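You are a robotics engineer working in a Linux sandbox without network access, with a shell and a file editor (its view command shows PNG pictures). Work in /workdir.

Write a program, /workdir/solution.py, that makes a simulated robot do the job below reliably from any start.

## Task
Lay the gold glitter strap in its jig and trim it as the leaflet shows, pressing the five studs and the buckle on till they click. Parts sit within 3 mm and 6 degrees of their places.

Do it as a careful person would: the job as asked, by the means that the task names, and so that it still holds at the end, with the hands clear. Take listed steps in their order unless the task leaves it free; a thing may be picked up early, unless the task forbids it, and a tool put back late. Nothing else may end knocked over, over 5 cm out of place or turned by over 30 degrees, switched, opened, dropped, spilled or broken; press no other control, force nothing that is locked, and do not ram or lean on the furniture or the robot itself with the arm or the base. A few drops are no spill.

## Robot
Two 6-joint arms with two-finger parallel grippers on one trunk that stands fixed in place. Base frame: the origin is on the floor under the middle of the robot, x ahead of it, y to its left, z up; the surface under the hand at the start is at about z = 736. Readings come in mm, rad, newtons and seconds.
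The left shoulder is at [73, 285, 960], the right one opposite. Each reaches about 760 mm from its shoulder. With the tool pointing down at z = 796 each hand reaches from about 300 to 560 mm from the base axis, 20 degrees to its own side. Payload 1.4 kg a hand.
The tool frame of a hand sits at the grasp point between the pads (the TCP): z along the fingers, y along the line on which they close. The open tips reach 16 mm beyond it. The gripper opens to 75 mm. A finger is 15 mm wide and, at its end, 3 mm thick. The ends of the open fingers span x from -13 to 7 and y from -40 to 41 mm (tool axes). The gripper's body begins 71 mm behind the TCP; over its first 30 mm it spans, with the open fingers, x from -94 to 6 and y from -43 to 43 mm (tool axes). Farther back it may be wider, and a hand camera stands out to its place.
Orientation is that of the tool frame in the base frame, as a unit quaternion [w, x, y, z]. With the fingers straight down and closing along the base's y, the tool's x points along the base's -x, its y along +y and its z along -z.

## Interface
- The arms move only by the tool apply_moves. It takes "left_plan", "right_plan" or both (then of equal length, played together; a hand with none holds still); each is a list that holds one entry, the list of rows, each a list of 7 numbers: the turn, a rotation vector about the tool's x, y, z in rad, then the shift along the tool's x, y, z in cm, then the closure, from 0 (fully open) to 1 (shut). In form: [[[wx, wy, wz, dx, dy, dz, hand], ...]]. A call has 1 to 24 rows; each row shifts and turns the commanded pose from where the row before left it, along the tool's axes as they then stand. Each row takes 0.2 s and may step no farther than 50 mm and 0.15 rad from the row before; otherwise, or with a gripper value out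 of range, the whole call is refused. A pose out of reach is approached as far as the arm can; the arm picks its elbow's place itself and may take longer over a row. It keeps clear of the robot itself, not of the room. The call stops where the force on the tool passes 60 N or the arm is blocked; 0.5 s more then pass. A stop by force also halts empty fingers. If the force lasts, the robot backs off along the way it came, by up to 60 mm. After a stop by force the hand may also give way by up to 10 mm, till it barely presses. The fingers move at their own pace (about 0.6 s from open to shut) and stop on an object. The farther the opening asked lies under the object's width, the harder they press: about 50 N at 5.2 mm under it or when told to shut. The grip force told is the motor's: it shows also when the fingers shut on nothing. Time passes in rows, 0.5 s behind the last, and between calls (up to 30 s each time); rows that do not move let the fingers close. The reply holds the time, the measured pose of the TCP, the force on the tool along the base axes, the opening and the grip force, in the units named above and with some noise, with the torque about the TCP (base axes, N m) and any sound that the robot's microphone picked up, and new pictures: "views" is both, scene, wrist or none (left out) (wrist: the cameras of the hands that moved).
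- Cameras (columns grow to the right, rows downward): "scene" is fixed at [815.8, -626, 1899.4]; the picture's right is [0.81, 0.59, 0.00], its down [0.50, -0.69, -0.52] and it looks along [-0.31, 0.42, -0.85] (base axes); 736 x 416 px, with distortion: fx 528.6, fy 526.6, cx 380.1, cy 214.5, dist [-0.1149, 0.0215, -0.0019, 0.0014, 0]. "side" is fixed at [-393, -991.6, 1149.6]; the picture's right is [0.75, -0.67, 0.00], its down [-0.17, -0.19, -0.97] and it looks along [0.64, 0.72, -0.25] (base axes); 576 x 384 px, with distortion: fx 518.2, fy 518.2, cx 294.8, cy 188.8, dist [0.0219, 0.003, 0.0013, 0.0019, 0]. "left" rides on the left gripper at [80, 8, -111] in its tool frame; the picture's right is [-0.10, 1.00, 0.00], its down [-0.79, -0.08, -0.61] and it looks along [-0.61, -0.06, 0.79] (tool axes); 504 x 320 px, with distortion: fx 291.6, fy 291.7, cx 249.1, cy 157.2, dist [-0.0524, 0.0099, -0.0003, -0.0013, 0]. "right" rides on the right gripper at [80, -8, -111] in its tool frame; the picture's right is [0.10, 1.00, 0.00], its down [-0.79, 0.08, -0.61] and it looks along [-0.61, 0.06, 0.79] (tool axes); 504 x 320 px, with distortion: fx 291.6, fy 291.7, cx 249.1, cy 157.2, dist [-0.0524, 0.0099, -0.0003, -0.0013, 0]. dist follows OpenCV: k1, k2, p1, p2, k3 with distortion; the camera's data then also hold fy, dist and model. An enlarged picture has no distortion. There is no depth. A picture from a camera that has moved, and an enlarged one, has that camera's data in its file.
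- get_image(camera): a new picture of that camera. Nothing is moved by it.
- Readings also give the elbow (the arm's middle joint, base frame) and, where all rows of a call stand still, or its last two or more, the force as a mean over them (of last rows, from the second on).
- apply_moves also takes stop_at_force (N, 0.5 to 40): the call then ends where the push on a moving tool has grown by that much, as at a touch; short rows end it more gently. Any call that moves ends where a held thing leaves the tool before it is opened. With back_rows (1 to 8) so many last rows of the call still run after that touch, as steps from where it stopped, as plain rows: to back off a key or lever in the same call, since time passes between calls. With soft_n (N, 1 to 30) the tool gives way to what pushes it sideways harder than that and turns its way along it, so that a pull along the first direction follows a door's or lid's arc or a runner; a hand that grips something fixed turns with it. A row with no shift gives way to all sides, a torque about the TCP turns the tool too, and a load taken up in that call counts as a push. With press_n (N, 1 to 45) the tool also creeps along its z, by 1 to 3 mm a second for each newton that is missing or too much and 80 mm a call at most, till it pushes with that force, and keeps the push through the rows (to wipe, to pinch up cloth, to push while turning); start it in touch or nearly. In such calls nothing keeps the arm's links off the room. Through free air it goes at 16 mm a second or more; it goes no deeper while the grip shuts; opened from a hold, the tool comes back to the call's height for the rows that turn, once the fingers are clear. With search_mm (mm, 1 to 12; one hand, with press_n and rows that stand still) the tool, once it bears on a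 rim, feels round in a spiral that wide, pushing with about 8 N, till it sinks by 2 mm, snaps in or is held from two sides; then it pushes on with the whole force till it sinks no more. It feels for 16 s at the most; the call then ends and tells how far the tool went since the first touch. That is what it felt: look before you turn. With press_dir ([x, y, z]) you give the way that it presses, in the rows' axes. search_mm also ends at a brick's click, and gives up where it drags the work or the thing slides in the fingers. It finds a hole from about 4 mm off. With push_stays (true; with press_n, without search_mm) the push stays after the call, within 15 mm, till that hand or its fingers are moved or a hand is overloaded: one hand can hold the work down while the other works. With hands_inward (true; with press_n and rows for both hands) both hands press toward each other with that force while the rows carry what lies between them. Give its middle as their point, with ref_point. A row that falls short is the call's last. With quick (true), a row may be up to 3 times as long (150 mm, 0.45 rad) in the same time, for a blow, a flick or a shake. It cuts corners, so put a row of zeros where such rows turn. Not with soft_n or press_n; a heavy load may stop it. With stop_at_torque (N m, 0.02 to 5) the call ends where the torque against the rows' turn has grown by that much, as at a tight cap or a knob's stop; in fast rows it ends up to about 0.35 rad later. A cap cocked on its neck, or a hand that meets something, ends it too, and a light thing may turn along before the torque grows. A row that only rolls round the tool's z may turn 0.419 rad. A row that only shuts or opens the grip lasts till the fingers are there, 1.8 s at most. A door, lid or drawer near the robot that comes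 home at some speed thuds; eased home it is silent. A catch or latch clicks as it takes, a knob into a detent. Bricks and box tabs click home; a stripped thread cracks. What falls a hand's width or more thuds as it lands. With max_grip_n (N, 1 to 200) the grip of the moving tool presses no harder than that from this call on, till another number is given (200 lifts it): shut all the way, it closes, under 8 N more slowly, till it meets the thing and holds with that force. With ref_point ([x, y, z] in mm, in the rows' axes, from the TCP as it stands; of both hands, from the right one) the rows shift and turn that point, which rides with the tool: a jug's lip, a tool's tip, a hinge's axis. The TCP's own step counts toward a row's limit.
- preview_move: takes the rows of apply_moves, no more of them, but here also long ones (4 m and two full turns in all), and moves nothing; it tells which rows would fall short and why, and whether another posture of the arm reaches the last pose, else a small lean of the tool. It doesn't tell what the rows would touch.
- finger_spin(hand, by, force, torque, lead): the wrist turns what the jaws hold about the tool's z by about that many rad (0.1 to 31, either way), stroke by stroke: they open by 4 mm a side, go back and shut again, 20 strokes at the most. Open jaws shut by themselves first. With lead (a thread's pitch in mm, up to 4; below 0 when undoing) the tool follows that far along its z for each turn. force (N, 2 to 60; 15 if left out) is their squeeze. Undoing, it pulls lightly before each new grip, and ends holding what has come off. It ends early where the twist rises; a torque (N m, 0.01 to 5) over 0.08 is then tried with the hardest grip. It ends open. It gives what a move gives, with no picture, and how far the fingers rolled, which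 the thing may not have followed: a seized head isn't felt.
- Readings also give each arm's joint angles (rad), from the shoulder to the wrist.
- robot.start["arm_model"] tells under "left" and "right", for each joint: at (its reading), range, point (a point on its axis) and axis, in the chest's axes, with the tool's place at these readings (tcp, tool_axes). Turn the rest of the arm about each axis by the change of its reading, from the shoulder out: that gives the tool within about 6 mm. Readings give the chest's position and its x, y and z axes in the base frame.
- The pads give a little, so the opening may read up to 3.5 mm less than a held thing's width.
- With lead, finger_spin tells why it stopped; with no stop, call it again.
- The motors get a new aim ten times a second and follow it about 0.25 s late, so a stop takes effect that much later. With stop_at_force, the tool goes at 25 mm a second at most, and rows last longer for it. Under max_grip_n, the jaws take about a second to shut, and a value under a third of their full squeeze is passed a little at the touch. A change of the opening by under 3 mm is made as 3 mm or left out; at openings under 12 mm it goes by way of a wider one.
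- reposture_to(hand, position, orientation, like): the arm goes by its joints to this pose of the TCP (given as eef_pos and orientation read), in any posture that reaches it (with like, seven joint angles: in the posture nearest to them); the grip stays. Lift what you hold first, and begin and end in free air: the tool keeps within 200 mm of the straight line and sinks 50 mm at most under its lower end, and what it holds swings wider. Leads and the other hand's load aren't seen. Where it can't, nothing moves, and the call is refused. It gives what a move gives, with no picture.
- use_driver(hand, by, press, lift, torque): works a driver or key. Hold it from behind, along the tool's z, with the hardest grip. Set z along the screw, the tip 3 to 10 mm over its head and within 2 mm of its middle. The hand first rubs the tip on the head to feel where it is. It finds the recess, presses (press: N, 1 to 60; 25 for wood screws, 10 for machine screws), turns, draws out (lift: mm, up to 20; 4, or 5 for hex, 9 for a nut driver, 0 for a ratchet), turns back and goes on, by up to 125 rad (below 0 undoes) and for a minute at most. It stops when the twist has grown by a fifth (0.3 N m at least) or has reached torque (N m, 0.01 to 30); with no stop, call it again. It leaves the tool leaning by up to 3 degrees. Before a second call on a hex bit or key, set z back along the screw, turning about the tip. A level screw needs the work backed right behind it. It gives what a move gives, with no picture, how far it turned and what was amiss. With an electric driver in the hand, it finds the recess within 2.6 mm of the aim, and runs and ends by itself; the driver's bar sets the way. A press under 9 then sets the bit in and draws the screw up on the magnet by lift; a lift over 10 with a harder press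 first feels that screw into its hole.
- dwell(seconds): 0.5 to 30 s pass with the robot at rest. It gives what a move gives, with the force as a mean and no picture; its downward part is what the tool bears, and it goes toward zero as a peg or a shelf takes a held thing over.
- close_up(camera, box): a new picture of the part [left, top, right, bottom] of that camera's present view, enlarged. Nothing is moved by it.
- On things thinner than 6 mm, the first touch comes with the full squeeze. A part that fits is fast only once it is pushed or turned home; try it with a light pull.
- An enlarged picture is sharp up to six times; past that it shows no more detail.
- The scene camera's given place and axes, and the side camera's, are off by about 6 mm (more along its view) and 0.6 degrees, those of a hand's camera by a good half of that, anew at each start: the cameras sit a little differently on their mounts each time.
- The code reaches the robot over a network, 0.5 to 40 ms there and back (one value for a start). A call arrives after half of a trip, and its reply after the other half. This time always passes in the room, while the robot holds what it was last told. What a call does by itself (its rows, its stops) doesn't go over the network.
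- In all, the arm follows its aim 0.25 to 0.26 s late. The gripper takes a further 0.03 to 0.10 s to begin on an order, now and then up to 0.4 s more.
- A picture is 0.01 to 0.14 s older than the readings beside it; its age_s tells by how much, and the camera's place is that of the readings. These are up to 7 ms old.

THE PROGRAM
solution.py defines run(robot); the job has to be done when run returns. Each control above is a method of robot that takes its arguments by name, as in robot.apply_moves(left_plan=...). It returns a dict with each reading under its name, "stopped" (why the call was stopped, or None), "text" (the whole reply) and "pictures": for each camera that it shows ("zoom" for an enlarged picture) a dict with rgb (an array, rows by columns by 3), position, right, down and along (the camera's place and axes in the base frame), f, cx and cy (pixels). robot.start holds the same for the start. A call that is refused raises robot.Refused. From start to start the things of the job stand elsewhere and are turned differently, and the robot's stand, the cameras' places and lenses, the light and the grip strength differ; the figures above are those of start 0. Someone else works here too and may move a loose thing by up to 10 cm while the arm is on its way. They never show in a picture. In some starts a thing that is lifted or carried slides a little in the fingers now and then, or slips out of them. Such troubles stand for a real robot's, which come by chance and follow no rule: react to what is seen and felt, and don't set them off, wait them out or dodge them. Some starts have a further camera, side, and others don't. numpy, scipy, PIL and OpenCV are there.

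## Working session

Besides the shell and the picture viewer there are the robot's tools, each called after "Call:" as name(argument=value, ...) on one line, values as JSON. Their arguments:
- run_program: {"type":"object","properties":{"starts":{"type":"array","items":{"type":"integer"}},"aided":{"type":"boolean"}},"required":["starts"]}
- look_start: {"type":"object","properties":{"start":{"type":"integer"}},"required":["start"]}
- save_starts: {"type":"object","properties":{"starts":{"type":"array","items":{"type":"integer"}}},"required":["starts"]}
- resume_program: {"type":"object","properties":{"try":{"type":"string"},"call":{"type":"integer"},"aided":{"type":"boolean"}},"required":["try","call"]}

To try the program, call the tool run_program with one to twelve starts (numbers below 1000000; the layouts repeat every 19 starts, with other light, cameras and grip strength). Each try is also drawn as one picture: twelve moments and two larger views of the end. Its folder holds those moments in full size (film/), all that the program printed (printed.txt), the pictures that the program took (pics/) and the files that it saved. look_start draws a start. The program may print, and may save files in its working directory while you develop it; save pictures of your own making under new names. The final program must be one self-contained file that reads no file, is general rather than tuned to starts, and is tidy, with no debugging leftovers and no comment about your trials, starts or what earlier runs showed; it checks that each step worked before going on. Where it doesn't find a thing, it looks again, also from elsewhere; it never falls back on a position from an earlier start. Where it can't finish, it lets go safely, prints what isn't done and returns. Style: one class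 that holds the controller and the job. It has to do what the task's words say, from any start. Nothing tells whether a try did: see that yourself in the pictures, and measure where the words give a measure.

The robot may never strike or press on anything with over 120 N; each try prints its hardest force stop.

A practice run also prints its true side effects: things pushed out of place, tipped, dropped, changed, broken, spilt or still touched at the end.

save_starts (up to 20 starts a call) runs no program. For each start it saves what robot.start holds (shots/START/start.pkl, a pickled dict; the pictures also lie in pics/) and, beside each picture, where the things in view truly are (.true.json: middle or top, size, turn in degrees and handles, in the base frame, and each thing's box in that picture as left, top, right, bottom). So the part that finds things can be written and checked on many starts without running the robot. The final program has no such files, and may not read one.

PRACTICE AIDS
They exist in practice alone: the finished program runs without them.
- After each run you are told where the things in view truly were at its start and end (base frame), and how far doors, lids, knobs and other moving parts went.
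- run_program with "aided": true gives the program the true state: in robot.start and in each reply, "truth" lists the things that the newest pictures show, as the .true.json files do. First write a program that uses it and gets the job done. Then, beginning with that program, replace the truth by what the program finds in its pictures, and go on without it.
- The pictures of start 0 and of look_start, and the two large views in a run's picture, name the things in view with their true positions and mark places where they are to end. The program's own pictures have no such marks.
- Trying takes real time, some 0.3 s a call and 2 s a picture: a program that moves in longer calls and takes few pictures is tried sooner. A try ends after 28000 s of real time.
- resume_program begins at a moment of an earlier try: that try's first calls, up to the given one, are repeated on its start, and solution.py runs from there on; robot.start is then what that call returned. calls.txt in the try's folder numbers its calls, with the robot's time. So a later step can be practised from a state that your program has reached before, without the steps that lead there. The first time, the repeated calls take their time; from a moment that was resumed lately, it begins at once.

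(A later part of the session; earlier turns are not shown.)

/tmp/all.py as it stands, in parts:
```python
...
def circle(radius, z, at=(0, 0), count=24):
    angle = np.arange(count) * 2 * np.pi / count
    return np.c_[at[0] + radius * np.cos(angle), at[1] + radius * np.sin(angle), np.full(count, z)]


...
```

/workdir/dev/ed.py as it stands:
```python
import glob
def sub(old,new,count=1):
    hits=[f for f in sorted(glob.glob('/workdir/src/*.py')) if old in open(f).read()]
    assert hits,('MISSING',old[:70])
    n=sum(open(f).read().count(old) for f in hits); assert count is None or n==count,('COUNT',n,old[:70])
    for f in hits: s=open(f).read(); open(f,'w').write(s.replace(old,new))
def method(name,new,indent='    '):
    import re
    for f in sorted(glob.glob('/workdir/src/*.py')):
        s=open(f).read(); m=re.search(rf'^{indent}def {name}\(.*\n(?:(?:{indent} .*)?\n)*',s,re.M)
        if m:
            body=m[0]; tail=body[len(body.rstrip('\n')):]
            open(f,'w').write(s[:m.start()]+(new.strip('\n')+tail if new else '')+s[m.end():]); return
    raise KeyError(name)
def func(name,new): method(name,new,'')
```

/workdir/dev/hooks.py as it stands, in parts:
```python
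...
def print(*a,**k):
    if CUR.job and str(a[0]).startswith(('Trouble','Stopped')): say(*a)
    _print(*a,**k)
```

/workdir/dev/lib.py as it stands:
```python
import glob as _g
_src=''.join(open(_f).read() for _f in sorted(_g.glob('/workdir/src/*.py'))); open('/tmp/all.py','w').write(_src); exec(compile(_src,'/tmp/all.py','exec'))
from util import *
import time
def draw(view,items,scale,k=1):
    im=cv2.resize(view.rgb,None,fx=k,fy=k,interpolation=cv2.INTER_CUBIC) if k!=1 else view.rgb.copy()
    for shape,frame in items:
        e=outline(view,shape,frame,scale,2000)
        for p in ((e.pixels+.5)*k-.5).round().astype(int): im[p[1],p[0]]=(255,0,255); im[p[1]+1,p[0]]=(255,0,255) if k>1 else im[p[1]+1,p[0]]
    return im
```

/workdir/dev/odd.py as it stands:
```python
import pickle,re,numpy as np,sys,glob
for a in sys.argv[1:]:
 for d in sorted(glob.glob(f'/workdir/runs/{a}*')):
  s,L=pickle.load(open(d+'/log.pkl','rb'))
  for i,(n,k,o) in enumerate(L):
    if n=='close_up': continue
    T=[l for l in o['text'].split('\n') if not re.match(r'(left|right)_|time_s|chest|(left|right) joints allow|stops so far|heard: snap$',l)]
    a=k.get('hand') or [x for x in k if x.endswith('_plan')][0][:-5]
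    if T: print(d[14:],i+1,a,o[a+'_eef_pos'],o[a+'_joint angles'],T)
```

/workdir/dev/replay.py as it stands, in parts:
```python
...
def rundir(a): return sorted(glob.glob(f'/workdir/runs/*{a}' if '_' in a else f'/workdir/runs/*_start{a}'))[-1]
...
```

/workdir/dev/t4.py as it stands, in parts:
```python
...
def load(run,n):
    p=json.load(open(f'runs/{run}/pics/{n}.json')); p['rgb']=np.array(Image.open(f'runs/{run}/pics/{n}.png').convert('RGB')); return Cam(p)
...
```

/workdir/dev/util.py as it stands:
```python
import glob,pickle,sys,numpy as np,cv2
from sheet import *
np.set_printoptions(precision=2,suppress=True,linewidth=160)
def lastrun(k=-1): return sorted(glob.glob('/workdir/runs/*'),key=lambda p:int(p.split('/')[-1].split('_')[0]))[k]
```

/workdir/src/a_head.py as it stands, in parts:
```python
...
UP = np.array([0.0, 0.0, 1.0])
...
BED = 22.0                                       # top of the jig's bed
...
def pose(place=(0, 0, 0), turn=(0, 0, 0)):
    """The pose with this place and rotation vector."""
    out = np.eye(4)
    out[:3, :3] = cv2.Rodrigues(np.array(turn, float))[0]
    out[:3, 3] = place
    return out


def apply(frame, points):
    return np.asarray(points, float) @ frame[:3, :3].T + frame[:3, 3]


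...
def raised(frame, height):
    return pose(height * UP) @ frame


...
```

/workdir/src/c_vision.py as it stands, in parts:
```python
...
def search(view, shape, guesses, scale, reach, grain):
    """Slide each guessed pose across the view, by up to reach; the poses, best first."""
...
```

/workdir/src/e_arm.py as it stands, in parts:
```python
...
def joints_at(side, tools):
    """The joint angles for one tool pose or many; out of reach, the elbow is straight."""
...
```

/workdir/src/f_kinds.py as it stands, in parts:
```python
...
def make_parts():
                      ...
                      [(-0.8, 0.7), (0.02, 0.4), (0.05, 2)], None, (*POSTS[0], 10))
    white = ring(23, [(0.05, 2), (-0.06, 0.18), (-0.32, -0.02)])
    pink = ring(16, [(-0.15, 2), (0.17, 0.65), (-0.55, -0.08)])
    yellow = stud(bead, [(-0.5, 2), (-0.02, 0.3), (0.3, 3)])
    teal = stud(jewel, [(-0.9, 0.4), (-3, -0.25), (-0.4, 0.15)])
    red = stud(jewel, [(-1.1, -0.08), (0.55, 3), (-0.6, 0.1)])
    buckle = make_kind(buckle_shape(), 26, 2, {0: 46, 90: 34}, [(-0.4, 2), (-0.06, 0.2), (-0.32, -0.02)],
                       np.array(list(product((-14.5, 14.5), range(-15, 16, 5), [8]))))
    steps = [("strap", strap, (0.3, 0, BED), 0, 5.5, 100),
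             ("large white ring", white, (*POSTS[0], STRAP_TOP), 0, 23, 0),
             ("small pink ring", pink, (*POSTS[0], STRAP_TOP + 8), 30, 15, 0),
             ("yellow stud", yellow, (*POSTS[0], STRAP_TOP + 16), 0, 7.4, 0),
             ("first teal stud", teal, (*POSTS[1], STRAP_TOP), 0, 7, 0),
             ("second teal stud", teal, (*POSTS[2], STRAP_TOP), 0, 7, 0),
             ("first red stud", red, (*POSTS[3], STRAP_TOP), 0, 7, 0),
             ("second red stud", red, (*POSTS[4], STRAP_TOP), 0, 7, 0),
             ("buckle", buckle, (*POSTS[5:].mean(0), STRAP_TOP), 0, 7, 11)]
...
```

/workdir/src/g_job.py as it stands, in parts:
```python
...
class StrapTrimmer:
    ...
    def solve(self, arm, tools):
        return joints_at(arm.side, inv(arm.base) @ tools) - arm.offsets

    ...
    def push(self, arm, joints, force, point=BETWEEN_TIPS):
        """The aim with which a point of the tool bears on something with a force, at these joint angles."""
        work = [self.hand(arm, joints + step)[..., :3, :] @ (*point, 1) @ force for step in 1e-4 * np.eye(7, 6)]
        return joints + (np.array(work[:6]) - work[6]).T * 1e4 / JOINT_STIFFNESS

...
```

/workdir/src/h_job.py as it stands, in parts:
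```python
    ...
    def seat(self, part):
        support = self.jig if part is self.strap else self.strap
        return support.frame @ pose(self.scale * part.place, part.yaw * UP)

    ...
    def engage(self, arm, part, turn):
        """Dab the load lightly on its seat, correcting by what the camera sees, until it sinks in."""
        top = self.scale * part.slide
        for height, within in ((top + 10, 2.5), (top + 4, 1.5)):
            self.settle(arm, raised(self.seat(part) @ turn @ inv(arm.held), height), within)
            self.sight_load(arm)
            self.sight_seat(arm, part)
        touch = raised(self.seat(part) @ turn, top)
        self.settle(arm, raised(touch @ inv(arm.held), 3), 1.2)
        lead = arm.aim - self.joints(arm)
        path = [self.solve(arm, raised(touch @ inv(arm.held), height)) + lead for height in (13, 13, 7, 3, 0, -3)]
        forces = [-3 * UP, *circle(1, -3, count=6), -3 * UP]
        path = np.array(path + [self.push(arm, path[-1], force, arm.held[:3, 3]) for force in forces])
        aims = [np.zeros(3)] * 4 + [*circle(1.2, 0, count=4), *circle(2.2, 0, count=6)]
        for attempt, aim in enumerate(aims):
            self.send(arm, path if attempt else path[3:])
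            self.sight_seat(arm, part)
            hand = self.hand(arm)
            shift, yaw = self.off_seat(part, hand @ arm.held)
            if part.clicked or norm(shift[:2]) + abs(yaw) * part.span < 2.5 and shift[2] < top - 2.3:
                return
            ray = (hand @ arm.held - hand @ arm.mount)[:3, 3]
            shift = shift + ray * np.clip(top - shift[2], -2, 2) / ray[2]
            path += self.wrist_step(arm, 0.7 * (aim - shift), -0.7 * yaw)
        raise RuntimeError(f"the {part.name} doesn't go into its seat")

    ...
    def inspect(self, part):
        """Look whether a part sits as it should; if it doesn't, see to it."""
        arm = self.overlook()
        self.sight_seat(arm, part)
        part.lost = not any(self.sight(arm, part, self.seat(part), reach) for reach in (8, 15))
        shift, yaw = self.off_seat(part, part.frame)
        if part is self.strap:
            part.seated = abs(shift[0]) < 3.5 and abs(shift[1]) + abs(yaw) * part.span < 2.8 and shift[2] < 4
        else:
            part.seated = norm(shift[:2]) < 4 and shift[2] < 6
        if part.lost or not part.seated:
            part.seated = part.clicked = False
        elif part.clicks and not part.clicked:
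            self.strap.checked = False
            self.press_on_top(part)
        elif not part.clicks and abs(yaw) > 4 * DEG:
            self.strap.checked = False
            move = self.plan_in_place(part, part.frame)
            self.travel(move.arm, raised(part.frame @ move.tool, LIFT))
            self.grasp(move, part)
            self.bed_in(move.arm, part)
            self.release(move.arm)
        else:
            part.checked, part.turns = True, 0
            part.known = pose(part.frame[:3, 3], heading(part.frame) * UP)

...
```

Call:
run_program(starts=[4,10,11,13,18,23,20,24], aided=true)

```text
start 4: the program ran to its end; ended at 1026 s after 736 calls; force stops 0; side effects: none; picture: runs/030_start4/film.png
truly, at the start (base frame, mm): glitter strap middle [438.0, 354.0, 756.0], turned -145.0 degrees; large petal ring middle [304.0, -239.0, 746.0], turned 162.0 degrees; small petal ring middle [327.0, -178.0, 746.0], turned -168.0 degrees; yellow bead stud middle [516.0, -98.0, 748.0], turned 180.0 degrees; teal jewel stud middle [449.0, -235.0, 748.0], turned 131.0 degrees; teal jewel stud middle [281.0, -87.0, 748.0], turned 23.0 degrees; red jewel stud middle [390.0, -223.0, 748.0], turned 31.0 degrees; red jewel stud middle [606.0, -328.0, 748.0], turned -168.0 degrees; trim buckle middle [512.0, -283.0, 746.0], turned -164.0 degrees; strap leaflet middle [680.0, -28.0, 873.0], turned -104.0 degrees
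truly, at the end (base frame, mm): glitter strap middle [447.0, 28.0, 778.0], turned -101.0 degrees; large petal ring middle [445.0, 14.0, 773.0], turned -40.0 degrees; small petal ring middle [445.0, 14.0, 782.0], turned 168.0 degrees; yellow bead stud middle [445.0, 14.0, 793.0], turned -154.0 degrees; teal jewel stud middle [452.0, 54.0, 776.0], turned 16.0 degrees; teal jewel stud middle [437.0, -27.0, 776.0], turned 159.0 degrees; red jewel stud middle [457.0, 79.0, 776.0], turned -67.0 degrees; red jewel stud middle [432.0, -51.0, 776.0], turned -149.0 degrees; trim buckle middle [464.0, 117.0, 773.0], turned 79.0 degrees
Trouble with the second red stud: something keeps the hand from its place
Trouble with the buckle: the buckle isn't under the fingers
Done: the strap lies in its jig with all its trims on.
[0l p1 [1r p2 [2r p2 [3r p1 snap F33 [4r [4l p6 snap F35 [5r p2 snap F39 [6r [6l p3 F49 snap TOP37 BAD6 [7r BACK [7r p1 F50 snap TOP32 BAD7 [8r [8l BACK [8l [8l p2 snap F27 BACK | real 810 cpu 80

start 10: the program ran to its end; ended at 737 s after 561 calls; force stops 0; side effects: none; picture: runs/030_start10/film.png
truly, at the start (base frame, mm): glitter strap middle [322.0, 225.0, 768.0], turned -142.0 degrees; large petal ring middle [278.0, -56.0, 747.0], turned 115.0 degrees; small petal ring middle [251.0, -165.0, 747.0], turned -94.0 degrees; yellow bead stud middle [370.0, -302.0, 749.0], turned 40.0 degrees; teal jewel stud middle [460.0, -111.0, 749.0], turned 155.0 degrees; teal jewel stud middle [559.0, -287.0, 749.0], turned -100.0 degrees; red jewel stud middle [362.0, -209.0, 749.0], turned 143.0 degrees; red jewel stud middle [444.0, -157.0, 749.0], turned 158.0 degrees; trim buckle middle [277.0, 182.0, 747.0], turned -44.0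 degrees; strap leaflet middle [616.0, 57.0, 882.0], turned -92.0 degrees
truly, at the end (base frame, mm): glitter strap middle [380.0, 31.0, 779.0], turned -84.0 degrees; large petal ring middle [381.0, 16.0, 774.0], turned 156.0 degrees; small petal ring middle [381.0, 16.0, 783.0], turned -174.0 degrees; yellow bead stud middle [381.0, 16.0, 794.0], turned 140.0 degrees; teal jewel stud middle [377.0, 57.0, 777.0], turned 146.0 degrees; teal jewel stud middle [385.0, -25.0, 777.0], turned 100.0 degrees; red jewel stud middle [388.0, -49.0, 777.0], turned 173.0 degrees; red jewel stud middle [375.0, 82.0, 777.0], turned 158.0 degrees; trim buckle middle [371.0, 121.0, 775.0], turned -84.0 degrees
Done: the strap lies in its jig with all its trims on.
[0l p1 [1l p1 [2r p1 [3r p1 snap F34 [4r p1 snap F28 [5r p2 snap F28 [6r p2 snap F32 [7r p1 snap F28 FIND [8l p4 snap F38 BACK | real 591 cpu 73

start 11: the program ran to its end; ended at 792 s after 591 calls; force stops 0; side effects: none; picture: runs/030_start11/film.png
truly, at the start (base frame, mm): glitter strap middle [270.0, 237.0, 770.0], turned 136.0 degrees; large petal ring middle [455.0, 119.0, 748.0], turned -151.0 degrees; small petal ring middle [307.0, -295.0, 748.0], turned 176.0 degrees; yellow bead stud middle [438.0, -170.0, 750.0], turned 165.0 degrees; teal jewel stud middle [327.0, 21.0, 750.0], turned 133.0 degrees; teal jewel stud middle [507.0, -55.0, 750.0], turned -87.0 degrees; red jewel stud middle [282.0, -75.0, 750.0], turned 148.0 degrees; red jewel stud middle [340.0, -165.0, 750.0], turned -134.0 degrees; trim buckle middle [456.0, -57.0, 748.0], turned 144.0 degrees; strap leaflet middle [652.0, -49.0, 886.0], turned -88.0 degrees
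truly, at the end (base frame, mm): glitter strap middle [387.0, -22.0, 780.0], turned -88.0 degrees; large petal ring middle [387.0, -36.0, 775.0], turned 32.0 degrees; small petal ring middle [387.0, -36.0, 783.0], turned 122.0 degrees; yellow bead stud middle [387.0, -37.0, 794.0], turned -156.0 degrees; teal jewel stud middle [386.0, 3.0, 777.0], turned -66.0 degrees; teal jewel stud middle [388.0, -77.0, 777.0], turned -78.0 degrees; red jewel stud middle [385.0, 27.0, 777.0], turned -94.0 degrees; red jewel stud middle [389.0, -101.0, 777.0], turned 178.0 degrees; trim buckle middle [384.0, 65.0, 775.0], turned 92.0 degrees
Trouble with the buckle: the arm can't follow its path
Done: the strap lies in its jig with all its trims on.
[0l p1 [1l p1 [2r p1 [3r p1 snap F31 [4l p1 snap F33 [5r p1 snap F36 [6l p4 snap F38 [7r p1 snap pop F38 snap TOP33 BAD7 [8r p2 snap F39 BACK BACK | real 654 cpu 74

start 13: the program ran to its end; ended at 673 s after 523 calls; force stops 0; side effects: none; picture: runs/030_start13/film.png
truly, at the start (base frame, mm): glitter strap middle [443.0, 235.0, 771.0], turned -175.0 degrees; large petal ring middle [341.0, -155.0, 747.0], turned 98.0 degrees; small petal ring middle [337.0, -286.0, 747.0], turned 90.0 degrees; yellow bead stud middle [316.0, -13.0, 749.0], turned 118.0 degrees; teal jewel stud middle [385.0, -331.0, 749.0], turned 16.0 degrees; teal jewel stud middle [453.0, -139.0, 749.0], turned 102.0 degrees; red jewel stud middle [451.0, -37.0, 749.0], turned 99.0 degrees; red jewel stud middle [515.0, -414.0, 749.0], turned -123.0 degrees; trim buckle middle [350.0, -222.0, 747.0], turned 5.0 degrees; strap leaflet middle [640.0, -57.0, 873.0], turned -94.0 degrees
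truly, at the end (base frame, mm): glitter strap middle [391.0, -39.0, 777.0], turned -85.0 degrees; large petal ring middle [393.0, -52.0, 772.0], turned 153.0 degrees; small petal ring middle [392.0, -52.0, 780.0], turned 63.0 degrees; yellow bead stud middle [392.0, -52.0, 790.0], turned 166.0 degrees; teal jewel stud middle [389.0, -15.0, 775.0], turned 56.0 degrees; teal jewel stud middle [395.0, -90.0, 775.0], turned 14.0 degrees; red jewel stud middle [396.0, -112.0, 775.0], turned 99.0 degrees; red jewel stud middle [387.0, 7.0, 775.0], turned -90.0 degrees; trim buckle middle [384.0, 42.0, 772.0], turned 94.0 degrees
Done: the strap lies in its jig with all its trims on.
[0l p2 [1r p2 [2r p1 [3r p1 snap F32 [4r p3 snap F38 [5r p1 snap F32 [6r p1 snap F33 [7r p1 snap F34 [8r snap p1 F2 BACK | real 567 cpu 71

start 18: the program ran to its end; ended at 772 s after 551 calls; force stops 0; side effects: none; picture: runs/030_start18/film.png
truly, at the start (base frame, mm): glitter strap middle [292.0, 285.0, 747.0], turned -49.0 degrees; large petal ring middle [479.0, -38.0, 734.0], turned -147.0 degrees; small petal ring middle [495.0, -215.0, 734.0], turned -95.0 degrees; yellow bead stud middle [382.0, -105.0, 737.0], turned 54.0 degrees; teal jewel stud middle [345.0, -9.0, 737.0], turned -26.0 degrees; teal jewel stud middle [308.0, -280.0, 737.0], turned -106.0 degrees; red jewel stud middle [266.0, -15.0, 737.0], turned 22.0 degrees; red jewel stud middle [282.0, -53.0, 737.0], turned -170.0 degrees; trim buckle middle [251.0, 108.0, 734.0], turned -136.0 degrees; strap leaflet middle [601.0, 132.0, 870.0], turned -78.0 degrees
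truly, at the end (base frame, mm): glitter strap middle [399.0, 33.0, 765.0], turned -77.0 degrees; large petal ring middle [402.0, 20.0, 761.0], turned -137.0 degrees; small petal ring middle [401.0, 19.0, 769.0], turned -48.0 degrees; yellow bead stud middle [402.0, 19.0, 779.0], turned -143.0 degrees; teal jewel stud middle [411.0, -19.0, 763.0], turned 145.0 degrees; teal jewel stud middle [393.0, 58.0, 763.0], turned -46.0 degrees; red jewel stud middle [388.0, 81.0, 763.0], turned 173.0 degrees; red jewel stud middle [416.0, -42.0, 763.0], turned -162.0 degrees; trim buckle middle [379.0, 117.0, 761.0], turned -77.0 degrees
truly, parts that move: label printer power switch turns from 0 (shut) to 90 (open) degrees: -0 at the start, -0 to -0 on the way, -0 at the end
Done: the strap lies in its jig with all its trims on.
[0l p1 [1r p1 [2r p1 [3l p2 snap F19 [4r p3 snap F19 [5r p3 snap F20 [6l p3 snap F20 [7r p3 snap F21 [8l p1 snap F38 BACK | real 599 cpu 75

start 23: the program ran to its end; ended at 995 s after 728 calls; force stops 0; side effects: none; picture: runs/030_start23/film.png
truly, at the start (base frame, mm): glitter strap middle [434.0, 359.0, 756.0], turned -146.0 degrees; large petal ring middle [304.0, -239.0, 746.0], turned 162.0 degrees; small petal ring middle [327.0, -178.0, 746.0], turned -168.0 degrees; yellow bead stud middle [516.0, -98.0, 748.0], turned 180.0 degrees; teal jewel stud middle [449.0, -235.0, 748.0], turned 131.0 degrees; teal jewel stud middle [281.0, -87.0, 748.0], turned 23.0 degrees; red jewel stud middle [390.0, -223.0, 748.0], turned 31.0 degrees; red jewel stud middle [606.0, -328.0, 748.0], turned -168.0 degrees; trim buckle middle [512.0, -283.0, 746.0], turned -164.0 degrees; strap leaflet middle [680.0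, -28.0, 873.0], turned -104.0 degrees
truly, at the end (base frame, mm): glitter strap middle [447.0, 27.0, 778.0], turned -101.0 degrees; large petal ring middle [444.0, 12.0, 773.0], turned -42.0 degrees; small petal ring middle [444.0, 12.0, 782.0], turned 108.0 degrees; yellow bead stud middle [444.0, 12.0, 793.0], turned -158.0 degrees; teal jewel stud middle [436.0, -28.0, 776.0], turned -111.0 degrees; teal jewel stud middle [452.0, 53.0, 776.0], turned 31.0 degrees; red jewel stud middle [431.0, -52.0, 776.0], turned -10.0 degrees; red jewel stud middle [457.0, 77.0, 776.0], turned -100.0 degrees; trim buckle middle [465.0, 116.0, 773.0], turned -101.0 degrees
Done: the strap lies in its jig with all its trims on.
[0l p1 [1r p2 [2r p1 BAD0 [0l p2 [3r p1 snap F21 [4l p1 snap F20 BAD0 [0l p1 [5r p3 snap F18 [6r [6l p1 snap F28 [7r p3 snap F28 [8r [8l p1 snap F20 BACK | real 749 cpu 95

start 20: the program ran to its end; ended at 916 s after 689 calls; force stops 0; side effects: none; picture: runs/030_start20/film.png
truly, at the start (base frame, mm): glitter strap middle [440.0, 232.0, 768.0], turned 64.0 degrees; large petal ring middle [599.0, 191.0, 752.0], turned 150.0 degrees; small petal ring middle [546.0, 14.0, 752.0], turned 59.0 degrees; yellow bead stud middle [397.0, 51.0, 755.0], turned 139.0 degrees; teal jewel stud middle [307.0, -104.0, 755.0], turned 139.0 degrees; teal jewel stud middle [601.0, -16.0, 755.0], turned 151.0 degrees; red jewel stud middle [426.0, -132.0, 755.0], turned 47.0 degrees; red jewel stud middle [626.0, 90.0, 755.0], turned 167.0 degrees; trim buckle middle [399.0, -58.0, 752.0], turned 13.0 degrees
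truly, at the end (base frame, mm): glitter strap middle [519.0, 204.0, 785.0], turned -100.0 degrees; large petal ring middle [517.0, 190.0, 780.0], turned -159.0 degrees; small petal ring middle [517.0, 190.0, 788.0], turned -70.0 degrees; yellow bead stud middle [517.0, 189.0, 799.0], turned 150.0 degrees; teal jewel stud middle [524.0, 230.0, 782.0], turned 23.0 degrees; teal jewel stud middle [510.0, 149.0, 782.0], turned 173.0 degrees; red jewel stud middle [528.0, 254.0, 782.0], turned 115.0 degrees; red jewel stud middle [506.0, 125.0, 782.0], turned 169.0 degrees; trim buckle middle [534.0, 293.0, 780.0], turned 80.0 degrees
Done: the strap lies in its jig with all its trims on.
[0l [0l p1 [1l p2 [2l [2l p2 [3l p2 snap F9 [4l p1 snap F19 [5r [5l [5l snap p1 F5 [6r [6l snap p3 F4 [7l [7l p2 snap F20 [8l p3 snap F20 BACK | real 702 cpu 76

start 24: the program ran to its end; ended at 688 s after 556 calls; force stops 0; side effects: none; picture: runs/030_start24/film.png
truly, at the start (base frame, mm): glitter strap middle [346.0, -101.0, 760.0], turned 81.0 degrees; large petal ring middle [399.0, -233.0, 746.0], turned 62.0 degrees; small petal ring middle [424.0, -78.0, 746.0], turned -60.0 degrees; yellow bead stud middle [375.0, -156.0, 748.0], turned 131.0 degrees; teal jewel stud middle [383.0, -121.0, 748.0], turned 57.0 degrees; teal jewel stud middle [479.0, -230.0, 748.0], turned -142.0 degrees; red jewel stud middle [524.0, -460.0, 748.0], turned -58.0 degrees; red jewel stud middle [555.0, -227.0, 748.0], turned -122.0 degrees; trim buckle middle [398.0, -16.0, 746.0], turned -14.0 degrees
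truly, at the end (base frame, mm): glitter strap middle [504.0, -67.0, 778.0], turned -86.0 degrees; large petal ring middle [506.0, -82.0, 774.0], turned 34.0 degrees; small petal ring middle [506.0, -81.0, 782.0], turned -55.0 degrees; yellow bead stud middle [505.0, -82.0, 793.0], turned -97.0 degrees; teal jewel stud middle [502.0, -41.0, 776.0], turned -34.0 degrees; teal jewel stud middle [508.0, -123.0, 776.0], turned -152.0 degrees; red jewel stud middle [500.0, -16.0, 776.0], turned 132.0 degrees; red jewel stud middle [510.0, -147.0, 776.0], turned -79.0 degrees; trim buckle middle [497.0, 23.0, 774.0], turned 94.0 degrees
Trouble with the yellow stud: the arm can't follow its path
Done: the strap lies in its jig with all its trims on.
[0r p1 [1r p1 [2r p1 [3r p1 snap F28 BACK [4r p1 snap F39 [5r p1 snap F29 [6r p1 snap F28 [7r p1 snap F27 [8l p1 snap F29 BACK | real 550 cpu 68
```

```bash
cd /workdir; grep -n -B4 -A3 "0 False" runs/030_start23/trace.txt | cut -c1-150; grep -n " 0 True" runs/030_start23/trace.txt;  grep -n -B12 -A12 "pop" runs/030_start11/trace.txt | cut -c1-150; python3 dev/odd.py 030_start11;  python3 dev/odd.py 030_start24
```

```text
66-247 seat q 0.53 [ 4.7 -5.6 0.2 -0.1 0.1 -1.4] sd 0.50 OFF [-0.2 -1.3 1.4] 0.20 true [0.8 0.5 0.8] 2 F 1.50
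67-250 INSPECT strap
68-254 seat q 0.51 [-0.1 -0.7 0.4 -0.1 0.1 0.1] sd 0.20
69-256 see q 0.63 [ 7.3 -4.6 3.7 -3. -0.6 -2. ] sd 0.10
70:256 -> 0 False [ 7.3 -4.6 3.7] -2.00
71-256 PLAN strap left 0.61 tilt 10 at [ 8. -5. 27.] halt None t 393.70
72-264 see q 0.59 [ 0.8 0.2 0.1 -0. -0.3 -0.3] sd 0.10
73-268 see q 0.59 [ 0.6 -0.4 0.3 -0. 0. -0. ] sd 0.10
--
143-405 [-0.9 0.3 -1.7 0.1 -0.2 -0. ] [-0.6, -0.3, 5.5] 13.90
144-407 INSPECT strap
145-411 seat q 0.55 [ 0.4 -0.4 1.4 -0. -0.1 -0.1] sd 0.10
146-413 see q 0.52 [-5.5 -2.1 3.2 0.2 1. 0.5] sd 0.10
147:413 -> 0 False [-5.5 -2.1 3.2] 0.50
148-413 PLAN strap left 0.71 tilt 10 at [-5. -3. 27.] halt None t 592.30
149-416 see q 0.52 [-0.2 0.1 -0.7 -0.3 0. 0.1] sd 0.20
150-420 see q 0.54 [ 0.7 -0.1 0.2 0.1 -0. -0.1] sd 0.10
23:165 -> 0 True [ 0.5 -1. 1.2] -0.00
44:210 -> 0 True [ 1.1 -0.6 1.2] 0.20
91:316 -> 0 True [-2.8 0.6 3.3] 0.10
119:371 -> 0 True [-3. -0.7 3.4] 0.10
167:465 -> 0 True [ 1. -0.9 1.3] 0.10
197:513 -> 0 True [0.6 0. 1.4] 0.10
233:587 -> 0 True [-0.7 -1.1 1.3] -0.20
264:631 -> 0 True [0.3 1.2 1.3] -0.10
299:702 -> 0 True [ 0.8 -0.5 1.3] 0.00
307:708 -> 0 True [ 0.6 -0.6 1.2] 0.10
206-457 seat q 0.48 [ 0.8 -2.6 -0.4 -0.2 0.1 0.1] sd 0.40 OFF [-1.2 3.4 17.2] 0.00 true [-1.1 3.3 17.3] 0 F 0.90
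207-459 load q 0.62 [ 0.1 -0.5 -0.2 -0.3 -0.1 -0. ] sd 0.50 alt 0.62
208-460 seat q 0.43 [-0.1 -3. -0.3 -0.1 0.1 0.1] sd 0.40 OFF [ 0.6 0.1 11.3] 0.00 true [-0.2 0.3 11.3] 0 F 1.80
209-462 settle 2 [ 0.2 -0. -1.1 0.2 0.2 0.1]
210-464 seat q 0.41 [ 1.4 -3.5 -0.5 -0.1 0.3 -0.1] sd 0.50 OFF [-0.1 -0.5 1.9] 0.00 true [-0.3 -0.4 2.3] 0 F 3.50
211-464 PRESS grip
212-465 [ 0.4 -0.4 -1.5 -0. -0.2 0. ] [2.6, 1.6, 12.6] 13.70
213-466 [ 0.4 -0.6 -2.8 0.1 -0.2 0.1] [1.3, 1.0, 22.4] 13.70
214-467 [ 1.5 -2. -4.9 0.1 -0.2 0.1] [0.1, -0.3, 27.0] 13.70
215-468 [ 2.4 -4.8 -10.9 -0.3 -0.5 0.1] [1.1, 0.0, 30.4] 13.70
216-469 HEARD snap None
217-469 [ 2.7 -4.8 -12.4 -0.5 -0.6 -0. ] [-0.1, -0.1, 37.9] 13.70
218:470 HEARD pop None
219-470 [ 0.4 -0.8 -4.3 0.9 0.2 0. ] [-0.8, -0.6, 17.9] 13.70
220-471 [ 0.5 -0.1 -2.2 1. 0.4 0. ] [0.7, 1.9, 7.0] 13.70
221-473 INSPECT strap
222-476 seat q 0.63 [-0.5 -1.9 0.4 -0.5 0.2 0.3] sd 0.10
223-478 see q 0.49 [ 0.1 -0.1 1.3 -0. 0.1 0.3] sd 0.20
224-478 -> 0 True [ 0.1 -0.1 1.3] 0.30
225-478 INSPECT second red stud
226-479 seat q 0.47 [ 0.1 0.2 -0.3 -0.2 0.1 -0.2] sd 0.60 true [-0.3 -0.7 2.3] 0
227-480 see q 0.68 [-0.5 0.1 1.9 -0.1 0.1 0. ] sd 0.50
228-484 seat q 0.44 [ 1.1 -1. -0.3 -0.2 0.2 -0.2] sd 0.50 true [-0.3 -0.7 2.3] 0
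229-486 seat q 0.44 [ 1.2 -0.8 -0.3 -0.2 0.3 -0.3] sd 0.50 true [-0.3 -0.7 2.3] 0
230-491 settle 5 [ 0.2 0.3 -0.9 -0.4 -0.3 -0.1]
030_start11 470 right [385.2, -95.2, 785.7] [0.525, 0.714, 0.0, 1.644, 0.721, 1.604, 0.464] ['heard: pop']
030_start11 555 right [378.5, 75.3, 794.0] [0.852, 0.963, 0.0, 1.14, 0.855, 1.712, 0.78] ["right hand out of reach, approached as far as the arm can: row 1 (row 1: the arm can't take that pose from this posture; short by 0.0 mm and 0.052 rad)"]
030_start24 288 right [507.4, -80.1, 809.2] [0.55, 0.969, 0.0, 1.087, 1.068, 1.592, -1.796] ["right hand out of reach, approached as far as the arm can: row 1 (row 1: the arm can't take that pose from this posture; short by 0.0 mm and 0.052 rad)"]
```

```bash
cd /workdir && sed -n '2,3p;50,70p;125,147p' runs/030_start23/trace.txt | cut -c1-150; cat dev/calls.py | head -20
```

```text
63 CAL right scale 1.0344 off [-1.1 0.4 0.6 0.6 0.6 -1.7] mount [-1.6 2. 3.9 -0.3 -0.2 -0. ] 30:0.61 35:0.61 41:0.62 45:0.54 49:0.54 54:0.59 59:0.63 6
107 CAL left scale 1.0351 off [-0.4 -0.2 1.2 0.8 1.4 1.8] mount [ 1.8 0.2 5. -0.1 0.2 0.1] 73:0.63 80:0.63 86:0.60 92:0.69 95:0.63 99:0.47 103:0.61 10
216 see q 0.63 [-0.2 -0.3 1. -0.1 0. 0.1] sd 0.30
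220 see q 0.59 [-0.1 -0.5 -0.4 -0.1 0.1 0.1] sd 0.30
222 see q 0.62 [-0.6 -0.3 0.3 -0. 0.1 0.1] sd 0.20
223 settle 1 [ 0.1 0.5 -0.4 0.8 -0. -0.2]
224 gap 29.30 59.00
226 load q 0.56 [ 0. -0.2 -0.3 -0. 0.1 0.1] sd 0.30 alt 0.56
228 ENGAGE q [ 0.61 0.9 1.05 1.16 -0.02 -1.82] yaw 30
231 load q 0.55 [-0.2 -0.1 -0.2 0. -0.1 -0. ] sd 0.30 alt 0.55
232 seat q 0.72 [-2.3 -3.7 -0.2 -0.1 -0. 0.4] sd 0.60 OFF [ 1.9 3.1 24.3] -0.60 true [ 1.2 3.1 26.8] 1 F 1.30
236 load q 0.56 [-0.2 -0.1 -0.2 0. -0.1 -0. ] sd 0.30 alt 0.56
237 seat q 0.69 [-1.6 -3. -0.3 -0.1 0. 0.3] sd 0.60 OFF [-0.1 -1. 19.7] -0.40 true [-0.2 -0.3 21.8] 0 F -0.80
239 settle 2 [-0.8 0.2 -1. 0.2 -0.2 -0.4]
241 seat q 0.51 [ 5.7 -6.8 0.3 -0.2 0. -1.4] sd 0.50 OFF [-0.2 -0.8 1.5] 2.00 true [ 0. -0.7 1.8] 2 F 1.10
243 load q 0.52 [-0.2 -0.1 -0.2 -0. -0.1 -0.1] sd 0.30 alt 0.52
244 seat q 0.55 [ 5.3 -6.7 0.1 -0.2 0. -1.4] sd 0.50 OFF [-0.3 -0.6 1.4] 1.90 true [-0.2 0.2 1.8] 2 F 0.90
246 load q 0.52 [-0.2 -0.1 -0.2 -0. -0. -0.1] sd 0.30 alt 0.52
247 seat q 0.53 [ 4.7 -5.6 0.2 -0.1 0.1 -1.4] sd 0.50 OFF [-0.2 -1.3 1.4] 0.20 true [0.8 0.5 0.8] 2 F 1.50
250 INSPECT strap
254 seat q 0.51 [-0.1 -0.7 0.4 -0.1 0.1 0.1] sd 0.20
256 see q 0.63 [ 7.3 -4.6 3.7 -3. -0.6 -2. ] sd 0.10
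256 -> 0 False [ 7.3 -4.6 3.7] -2.00
381 see q 0.64 [ 1. -1.4 3.4 0.3 0.1 -0. ] sd 0.50
383 see q 0.64 [-0.1 -0.5 -0.1 0.1 0. -0. ] sd 0.40
385 see q 0.68 [ 0.4 -0.7 0.2 0. -0. -0. ] sd 0.30
386 settle 1 [-0.1 -0.2 -0.3 0.4 -0.3 -0.2]
387 gap 13.90 58.80
389 load q 0.62 [-0.3 0.4 0.1 0.1 -0.1 -0. ] sd 0.40 alt 0.62
390 ENGAGE q [-0.48 0.84 1.2 1.05 -0.01 1.28] yaw 149
394 load q 0.56 [-0.1 0.2 0.4 0.1 -0.3 -0. ] sd 0.40 alt 0.56
395 seat q 0.57 [-1.7 -2.1 0.3 -0.1 0.7 0.2] sd 0.50 OFF [ 0.7 0.1 15. ] 0.00 true [ 0.4 -0.1 16.6] 1 F 0.30
398 load q 0.58 [-0.1 0.2 0.4 0. -0.4 -0. ] sd 0.40 alt 0.59
399 seat q 0.57 [-1.5 -2.3 0.2 -0.2 0.8 0.2] sd 0.40 OFF [-0.4 0.2 10.1] 0.00 true [-0.7 0.7 11.6] 1 F 0.40
399 settle 0 [-0.4 0.1 -0.2 0.4 -0.3 -0.4]
401 seat q 0.55 [-3.8 -4. -0.2 -0.2 0.7 0.5] sd 0.40 OFF [ 0.1 -0.4 1.6] 0.00 true [-0.5 -0.2 3.6] 1 F 3.20
401 PRESS grip
402 [-1. -0. -1.8 -0.1 0.2 0.1] [2.7, -1.7, 12.0] 13.90
403 HEARD snap None
403 [-1.3 -0.2 -4.6 -0. 0.3 -0. ] [0.5, -1.4, 19.9] 13.90
404 [-1.3 0.4 -2.2 0.1 -0.2 -0. ] [2.6, -2.7, 8.8] 13.90
405 [-0.9 0.3 -1.7 0.1 -0.2 -0. ] [-0.6, -0.3, 5.5] 13.90
407 INSPECT strap
411 seat q 0.55 [ 0.4 -0.4 1.4 -0. -0.1 -0.1] sd 0.10
413 see q 0.52 [-5.5 -2.1 3.2 0.2 1. 0.5] sd 0.10
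413 -> 0 False [-5.5 -2.1 3.2] 0.50
# python3 dev/calls.py RUN a b : raw readings of calls a..b (1-based count as in trace)
from replay import *
d=rundir(sys.argv[1]); s,L=pickle.load(open(d+'/log.pkl','rb'))
for i in range(int(sys.argv[2]),int(sys.argv[3])+1):
    n,k,o=L[i-1]
    if n=='apply_moves':
        a=[x for x in k if x.endswith('_plan')][0][:-5]
        print(i,a[0],len(k[a+'_plan'][0]),np.array(o[a+'_eef_pos']),np.array(o[a+'_ft_force']),o[a+'_finger_gap'],round(75*(1-k[a+'_plan'][0][-1][6]),1),o[a+'_grasp_force'],o.get('heard',''))
```

```bash
cd /workdir && python3 dev/calls.py 030_start23 238 251 | cut -c1-220;  python3 dev/calls.py 030_start23 392 408 | cut -c1-220
```

```text
238 r 2 [439.8  21.6 817.2] [-0.3 -0.2  1. ] 29.1 0.0 59.3 
239 r 2 [439.7  20.9 815.3] [2.9 1.9 0.9] 29.1 0.0 58.9 
240 r 11 [433.8  14.6 799.7] [-3.8 -3.1  1.1] 29.1 0.0 58.9 
242 r 2 [434.1  15.  799.5] [-3.4 -2.6  0.9] 29.1 0.0 59.0 
245 r 1 [434.7  15.5 799.5] [-3.9 -3.   1.5] 29.1 0.0 59.6 
248 r 4 [434.5  15.6 799.3] [-1.7 -1.7  2.1] 29.1 0.0 59.3 
249 r 3 [433.8  14.4 796.1] [-2.4 -1.   0.5] 49.2 49.1 0.1 
250 r 10 [433.1  13.5 841. ] [ 0.1 -0.6 -1.4] 49.2 49.1 0.0 
251 r 15 [422.   33.  839.9] [ 2.4  1.9 -0.1] 75.0 75.0 0.0 
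392 l 2 [450.1  50.8 805.2] [-2.4 -0.1 -0.7] 13.9 0.0 59.8 
393 l 2 [449.9  51.  806.7] [-1.2  0.1  0.3] 13.9 0.0 59.1 
396 l 2 [452.1  49.4 806. ] [ 4.2 -2.3  0.3] 13.9 0.0 58.5 
397 l 2 [450.1  51.9 801.7] [-0.1 -1.1  0.4] 13.9 0.0 59.3 
400 l 11 [448.2  53.9 792.7] [-0.8 -1.   3.2] 13.9 0.0 59.4 
402 l 2 [448.4  54.9 790.9] [ 2.7 -1.7 12. ] 13.9 0.0 58.9 
403 l 2 [448.3  55.2 788. ] [ 0.5 -1.4 19.9] 13.9 0.0 59.3 snap
404 l 4 [448.9  55.1 790.5] [ 2.6 -2.7  8.8] 13.9 0.0 59.2 
405 l 4 [448.7  54.7 791. ] [-0.6 -0.3  5.5] 13.9 0.0 58.6 
406 l 3 [448.4  54.2 792.3] [ 0.2 -0.1  0.4] 33.9 33.9 0.1 
407 l 10 [448.   55.3 838.3] [ 2.3 -0.6 -2.2] 33.9 33.9 0.1 
408 l 15 [423.6  28.  839.9] [ 3.9 -0.5  0.3] 75.0 75.0 0.0 
```

```bash
cd /workdir/dev && cat > aims.py <<'EOF'
# python3 dev/aims.py RUN a b : joints and aim lead (mrad) per call
from replay import *
from lib import *
def aims(d):
    s,L=pickle.load(open(d+'/log.pkl','rb')); T={}; out=[]
    for a in('left','right'):
        m=s['arm_model'][a]; T[a]=pose(m['tcp']+960*UP,Rotation.from_matrix(np.transpose(m['tool_axes'])).as_rotvec())
    def rd(o,a): w,x,y,z=o[a+'_orientation']; return pose(o[a+'_eef_pos'],Rotation.from_quat((x,y,z,w)).as_rotvec())
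    for i,(n,k,o) in enumerate(L,1):
        if n=='reposture_to': a=k['hand']; w,x,y,z=k['orientation']; T[a]=pose(k['position'],Rotation.from_quat((x,y,z,w)).as_rotvec())
        if n=='apply_moves':
            a=[x for x in k if x.endswith('_plan')][0][:-5]; sd=1 if a=='left' else -1; rows=k[a+'_plan'][0]
            for r in rows: T[a]=T[a]@pose(np.array(r[3:6])*10,r[:3])
            out.append(Record(i=i,side=sd,n=len(rows),aim=joints_at(sd,T[a]),q=joints_at(sd,rd(o,a)),T=rd(o,a),F=np.array(o[a+'_ft_force']),gap=o[a+'_finger_gap']))
    return out
if __name__=='__main__':
    for r in aims(rundir(sys.argv[1])):
        if int(sys.argv[2])<=r.i<=int(sys.argv[3]): print(r.i,r.n,(r.q*1e3).round().astype(int),((r.aim-r.q)*1e3).round().astype(int),r.T[:3,3],r.F)
EOF
python3 aims.py 030_start23 227 250; python3 aims.py 030_start23 390 402
```

```text
227 24 [  563   770  1322  1019   -18 -1355] [ 0  9 -4  1 -2 -2] [414.1 -29.4 838.3] [-3.  -1.1  0.2]
228 10 [  612   903  1050  1160   -19 -1817] [  4  15 -13   7  -1  -4] [442.2  16.5 847. ] [-1.9 -1.8  0.2]
229 3 [  615   927  1086  1095   -19 -1822] [ 4 16  1 -1 -1 -3] [443.5  19.4 827.6] [ 1.  -0.3  1.9]
230 2 [  616   928  1104  1081   -19 -1821] [ 3 10  2 -3 -1 -3] [441.3  18.4 822.2] [-0.7 -1.3  1.3]
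233 2 [  626   927  1122  1062   -21 -1832] [ 1 14 -2 -1  1  0] [438.4  21.6 818.4] [-0.9 -0.2  0.6]
234 3 [  624   947  1095  1086   -19 -1828] [ 0  7  2 -6  2  6] [438.   20.8 815.4] [-2.5 -2.4  0.7]
235 2 [  623   948  1085  1098   -19 -1827] [  0   5   9 -15   3   6] [438.4  20.6 817.5] [-1.7 -1.6 -0.8]
238 2 [  623   948  1088  1087   -19 -1827] [-2  9  4 -6  2  7] [439.8  21.6 817.2] [-0.3 -0.2  1. ]
239 2 [  622   949  1092  1083   -19 -1826] [-2  4  9 -7  3  8] [439.7  20.9 815.3] [2.9 1.9 0.9]
240 11 [  618   967  1120  1068   -18 -1810] [ 0  8  3 -7 -7  2] [433.8  14.6 799.7] [-3.8 -3.1  1.1]
242 2 [  619   967  1122  1065   -19 -1811] [ -1  15   7 -16  -6   2] [434.1  15.  799.5] [-3.4 -2.6  0.9]
245 1 [  619   973  1110  1078   -17 -1840] [ -1   9  19 -24  -5  -2] [434.7  15.5 799.5] [-3.9 -3.   1.5]
248 4 [  620   974  1109  1079   -20 -1842] [-1 13  9 -1 -8  1] [434.5  15.6 799.3] [-1.7 -1.7  2.1]
249 3 [  621   978  1114  1075   -24 -1842] [-1 10  4  3 -4  1] [433.8  14.4 796.1] [-2.4 -1.   0.5]
250 10 [  620   929  1024  1219   -23 -1844] [  1 -20  -5   1  -1   2] [433.1  13.5 841. ] [ 0.1 -0.6 -1.4]
390 18 [-475  838 1204 1048  -14 1284] [  2  20 -28  20   0  -1] [450.   49.2 838.8] [-3.8  2.  -0.8]
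391 4 [-472  888 1221  976  -13 1281] [ 1 13  0  5  0  0] [455.7  48.2 812.4] [ 0.1 -0.3  1. ]
392 2 [-473  889 1249  964  -12 1281] [ 2  3 -1 -1 -2  0] [450.1  50.8 805.2] [-2.4 -0.1 -0.7]
393 2 [-473  889 1243  973  -12 1281] [ 1  2 -3 -4 -2  1] [449.9  51.  806.7] [-1.2  0.1  0.3]
396 2 [-473  888 1248  957  -12 1282] [ 3  7  0  0 -2 -1] [452.1  49.4 806. ] [ 4.2 -2.3  0.3]
397 2 [-471  889 1264  947  -12 1281] [ 2  1  2 -3 -2 -2] [450.1  51.9 801.7] [-0.1 -1.1  0.4]
400 11 [-471  904 1272  936   -6 1284] [ 0 18 -4  3  6  5] [448.2  53.9 792.7] [-0.8 -1.   3.2]
402 2 [-470  909 1271  936   -3 1284] [ -1  60  34 -13  44   0] [448.4  54.9 790.9] [ 2.7 -1.7 12. ]
```

```bash
cd /workdir && cat > dev/t29.py <<'EOF'
import re,glob,sys,numpy as np
np.set_printoptions(precision=1,suppress=True,linewidth=200)
A={}
for d in sorted(sum([glob.glob(f'runs/{r}_*') for r in sys.argv[1:]],[])):
    L=open(d+'/trace.txt').read().split('\n'); R=[]
    for i,l in enumerate(L):
        m=re.search(r'-> (\d) (\w+) \[([^\]]*)\] (\S+)',l)
        if m and 'see' in L[i-1]:
            t=list(map(float,re.search(r'\[([^\]]*)\]',L[i-1])[1].split())); v=list(map(float,m[3].split()))+t[3:5]+[float(m[4])]
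            if m[2]=='True': A.setdefault(int(m[1]),[]).append(v)
            if m[1]=='0' and m[2]=='True': R.append(v)
    if R: R=np.array(R); print(d[5:],R.min(0),R.max(0),R[-1,[0,1,5]])
for k,v in A.items(): print(k,np.min(v,0),np.mean(v,0),np.max(v,0))
EOF
python3 dev/t29.py 025 028 030; grep -B1 " 0 True" runs/030_start23/trace.txt | sed -n 7,11p
```

```text
025_start0 [-1.4 -1.4  1.1  0.3  0.  -0.4] [1.3 0.7 1.5 0.6 0.1 0.1] [-1.4 -1.4 -0.1]
025_start1 [-0.8 -1.3  0.8  0.2 -0.2 -0.2] [1.1 0.8 1.4 0.6 0.  0.1] [-0.5 -0.1 -0.1]
025_start2 [-1.3 -1.2  1.2  0.4 -0.1 -0.7] [1.1 0.6 1.5 1.  0.1 0.1] [-1.3  0.4 -0.1]
025_start3 [-1.  -1.3  1.2  0.1 -0.1 -0.1] [1.1 0.6 1.8 0.8 0.1 0.3] [ 1.  -1.   0.3]
025_start5 [-1.1 -1.3  1.   0.1  0.  -0.1] [1.6 0.2 1.6 0.4 0.1 0.2] [-1.1 -1.2  0. ]
025_start6 [-1.3 -0.7  1.   0.1 -0.1 -0.2] [1.3 0.8 1.4 0.4 0.1 0.2] [ 0.2 -0.6 -0.1]
025_start7 [-0.2 -0.8  0.9  0.2 -0.1 -0.3] [ 1.3  0.7  1.3  0.8 -0.   0.3] [ 0.9 -0.8  0.3]
025_start8 [ 0.6 -0.6  1.2  0.1  0.  -0.3] [1.5 0.5 1.5 0.3 0.  0.4] [ 0.9 -0.3  0.4]
028_start12 [-1.2 -1.4  1.1 -0.4 -0.1 -0.3] [0.1 0.5 1.5 0.9 0.1 0.2] [0.1 0.2 0.1]
028_start14 [-1.2 -1.2  0.7 -0.5 -0.   0. ] [1.3 0.6 1.3 1.  0.1 0.4] [ 1.2 -0.2  0. ]
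028_start15 [-1.4 -1.4  1.  -0.1 -0.  -0.2] [1.6 0.4 1.6 0.9 0.2 0.4] [ 1.  -0.4  0.2]
028_start16 [-1.1 -1.3  1.2  0.1 -0.1 -0.2] [0.5 0.6 1.5 0.8 0.1 0.1] [ 0.5 -0.  -0.1]
028_start17 [-1.2 -1.3  1.3  0.2 -0.1 -0.4] [1.3 0.6 1.5 1.  0.2 0.2] [-1.1  0.6  0.1]
028_start5 [-0.3 -1.3  0.6 -0.1 -0.1 -0.5] [0.6 0.7 1.5 0.4 0.  0.3] [ 0.4 -0.7  0.3]
028_start9 [-1.4 -1.2  1.2  0.  -0.1 -0.1] [0.6 0.7 1.4 0.6 0.1 0.2] [0.3 0.3 0.2]
030_start10 [-1.  -1.3  1.1 -0.2 -0.1 -0.1] [ 1.3 -0.1  1.4  0.3  0.1  0.3] [ 1.  -0.3  0. ]
030_start11 [-1.6 -1.6  1.  -0.3  0.  -0.1] [0.8 0.2 1.5 0.8 0.2 0.3] [ 0.8 -0.5  0.3]
030_start13 [-1.3 -1.5  0.  -0.  -0.1 -0.2] [0.2 0.8 1.4 0.9 0.1 0.3] [-1.1 -0.6  0.3]
030_start18 [-1.1 -1.4  1.1 -0.1 -0.1 -0.3] [ 1.2  0.2  1.5  0.5  0.1 -0. ] [ 1.1  0.2 -0.3]
030_start20 [-1.  -1.5  1.1  0.1 -0.1 -0.3] [1.4 0.7 1.4 0.6 0.1 0.3] [ 1.4 -0.8  0.3]
030_start23 [-3.  -1.1  1.2  0.1 -0.1 -0.2] [1.1 1.2 3.4 0.7 0.9 0.2] [ 0.6 -0.6  0.1]
030_start24 [-1.4 -1.2  1.1 -0.  -0.  -0.2] [1.3 0.8 1.3 0.5 0.1 0.3] [-1.4 -1.2 -0.2]
030_start4 [-1.  -1.2  0.9 -0.1 -0.1 -0.1] [1.4 0.7 1.4 0.5 0.1 0.6] [-0.9 -0.1  0.6]
0 [-3.  -1.6  0.  -0.5 -0.2 -0.7] [ 0.1 -0.4  1.2  0.3  0.   0. ] [1.6 1.2 3.4 1.  0.9 0.6]
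1 [-0.7 -0.9 -0.1 -0.4 -0.2 -1.5] [-0.  -0.2  0.2 -0.  -0.   0.2] [0.8 0.7 0.9 0.2 0.1 1.7]
2 [-0.8 -0.6 -0.3 -0.3 -0.2 -2. ] [-0.1  0.1 -0.1  0.  -0.1 -0.2] [0.7 1.1 0.1 0.2 0.1 1. ]
3 [-0.3 -0.7  0.1 -0.1 -0.2  0. ] [-0.1 -0.3  1.   0.1 -0.   0. ] [0.2 0.4 2.1 0.4 0.1 0. ]
4 [-0.2 -0.4 -0.1 -0.1 -0.2  0. ] [-0.1 -0.1  0.4  0.1 -0.   0. ] [0.  0.3 0.7 0.3 0.1 0. ]
5 [-0.3 -0.4 -0.7 -0.1 -0.1  0. ] [-0.1  0.   0.2  0.1  0.   0. ] [0.1 0.8 0.7 0.3 0.1 0. ]
6 [-0.2 -0.2 -0.5 -0.1 -0.2  0. ] [-0.   0.1  0.2  0.1 -0.1  0. ] [0.1 0.5 0.8 0.3 0.1 0. ]
7 [-0.5 -0.5 -0.4 -0.2 -0.1  0. ] [-0.2 -0.1  0.3  0.1  0.   0. ] [0.1 0.4 1.1 0.3 0.2 0. ]
8 [-0.1 -0.5  0.1 -0.3 -0.1 -1.1] [ 0.1 -0.2  0.4  0.  -0.  -0.1] [0.2 0.  0.9 0.2 0.2 0.9]
316 see q 0.59 [-2.8 0.6 3.3 0.6 0.9 0.1] sd 0.10
316 -> 0 True [-2.8 0.6 3.3] 0.10
--
371 see q 0.60 [-3. -0.7 3.4 0.1 0.9 0.1] sd 0.20
371 -> 0 True [-3. -0.7 3.4] 0.10
```

```bash
cd /workdir/dev && cat > e8.py <<'EOF'
from ed import *
sub('("strap", strap, (0.3, 0, BED), 0, 5.5, 100)','("strap", strap, (0.3, -0.3, BED + 1.2), 0, 4.3, 100)')
sub('''            part.seated = abs(shift[0]) < 3.5 and abs(shift[1]) + abs(yaw) * part.span < 2.8 and shift[2] < 4
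''','''            ends = np.outer((-1, 1), (part.span, 0, 0))
            part.seated = np.abs(apply(part.frame, ends) - apply(self.seat(part), ends)).max() < 2.5
''')
sub('''        path = [self.solve(arm, raised(touch @ inv(arm.held), height)) + lead for height in (13, 13, 7, 3, 0, -3)]
        forces = [-3 * UP, *circle(1, -3, count=6), -3 * UP]
        path = np.array(path + [self.push(arm, path[-1], force, arm.held[:3, 3]) for force in forces])
''','''        depth, force = (6, 0.6) if top > 10 else (3, 3)  # a push would drag a part aside that slides far
        path = [self.solve(arm, raised(touch @ inv(arm.held), height)) + lead for height in (13, 13, 7, 3, 0, -depth)]
        path = np.array(path + [self.push(arm, path[-1], force * way, arm.held[:3, 3])
                                for way in (-UP, *circle(1 / 3, -1, count=6), -UP)])
''')
EOF
python3 e8.py; cd ..; grep -rn "slid\|slip" runs/0*/printed.txt | cut -c1-100 | head; cat shots/4/*scene*.true.json 2>/dev/null | head -c 1500; ls shots/4 shots/4/pics
```

```text
runs/023_start11/printed.txt:20:[0l p2 slid [1l p3 [2r p1 [3r p1 snap F5 [4r p2 snap F5 [5r p3 snap 
runs/025_start7/printed.txt:2:[0l p1 [1r p1 [2r p1 [3l slid p5 F23 snap TOP21 BAD3 [4l FIND [4l p1 s
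runs/027_start17/printed.txt:11:[0l slid p0 BACK | real 158 cpu 27
runs/028_start12/printed.txt:2:[0l p1 [1l [1l p1 [2r [2l p2 [3r [3l slid p1 snap F19 [4l snap p3 F4 
runs/028_start17/printed.txt:2:[0l p1 [1r [1r [1l p1 [2l p1 [3r slid [3l snap p1 F4 [4l p2 snap F10 
runs/028_start5/printed.txt:6:[0r slid p14 BACK p1 [1r p1 [2r p1 [3r p1 snap F38 BACK [4r p3 snap F3
shots/4:
pics
start.pkl

shots/4/pics:
000_left.json
000_left.png
000_left.true.json
000_right.json
000_right.png
000_right.true.json
000_scene.json
000_scene.png
000_scene.true.json
000_side.json
000_side.png
000_side.true.json
```

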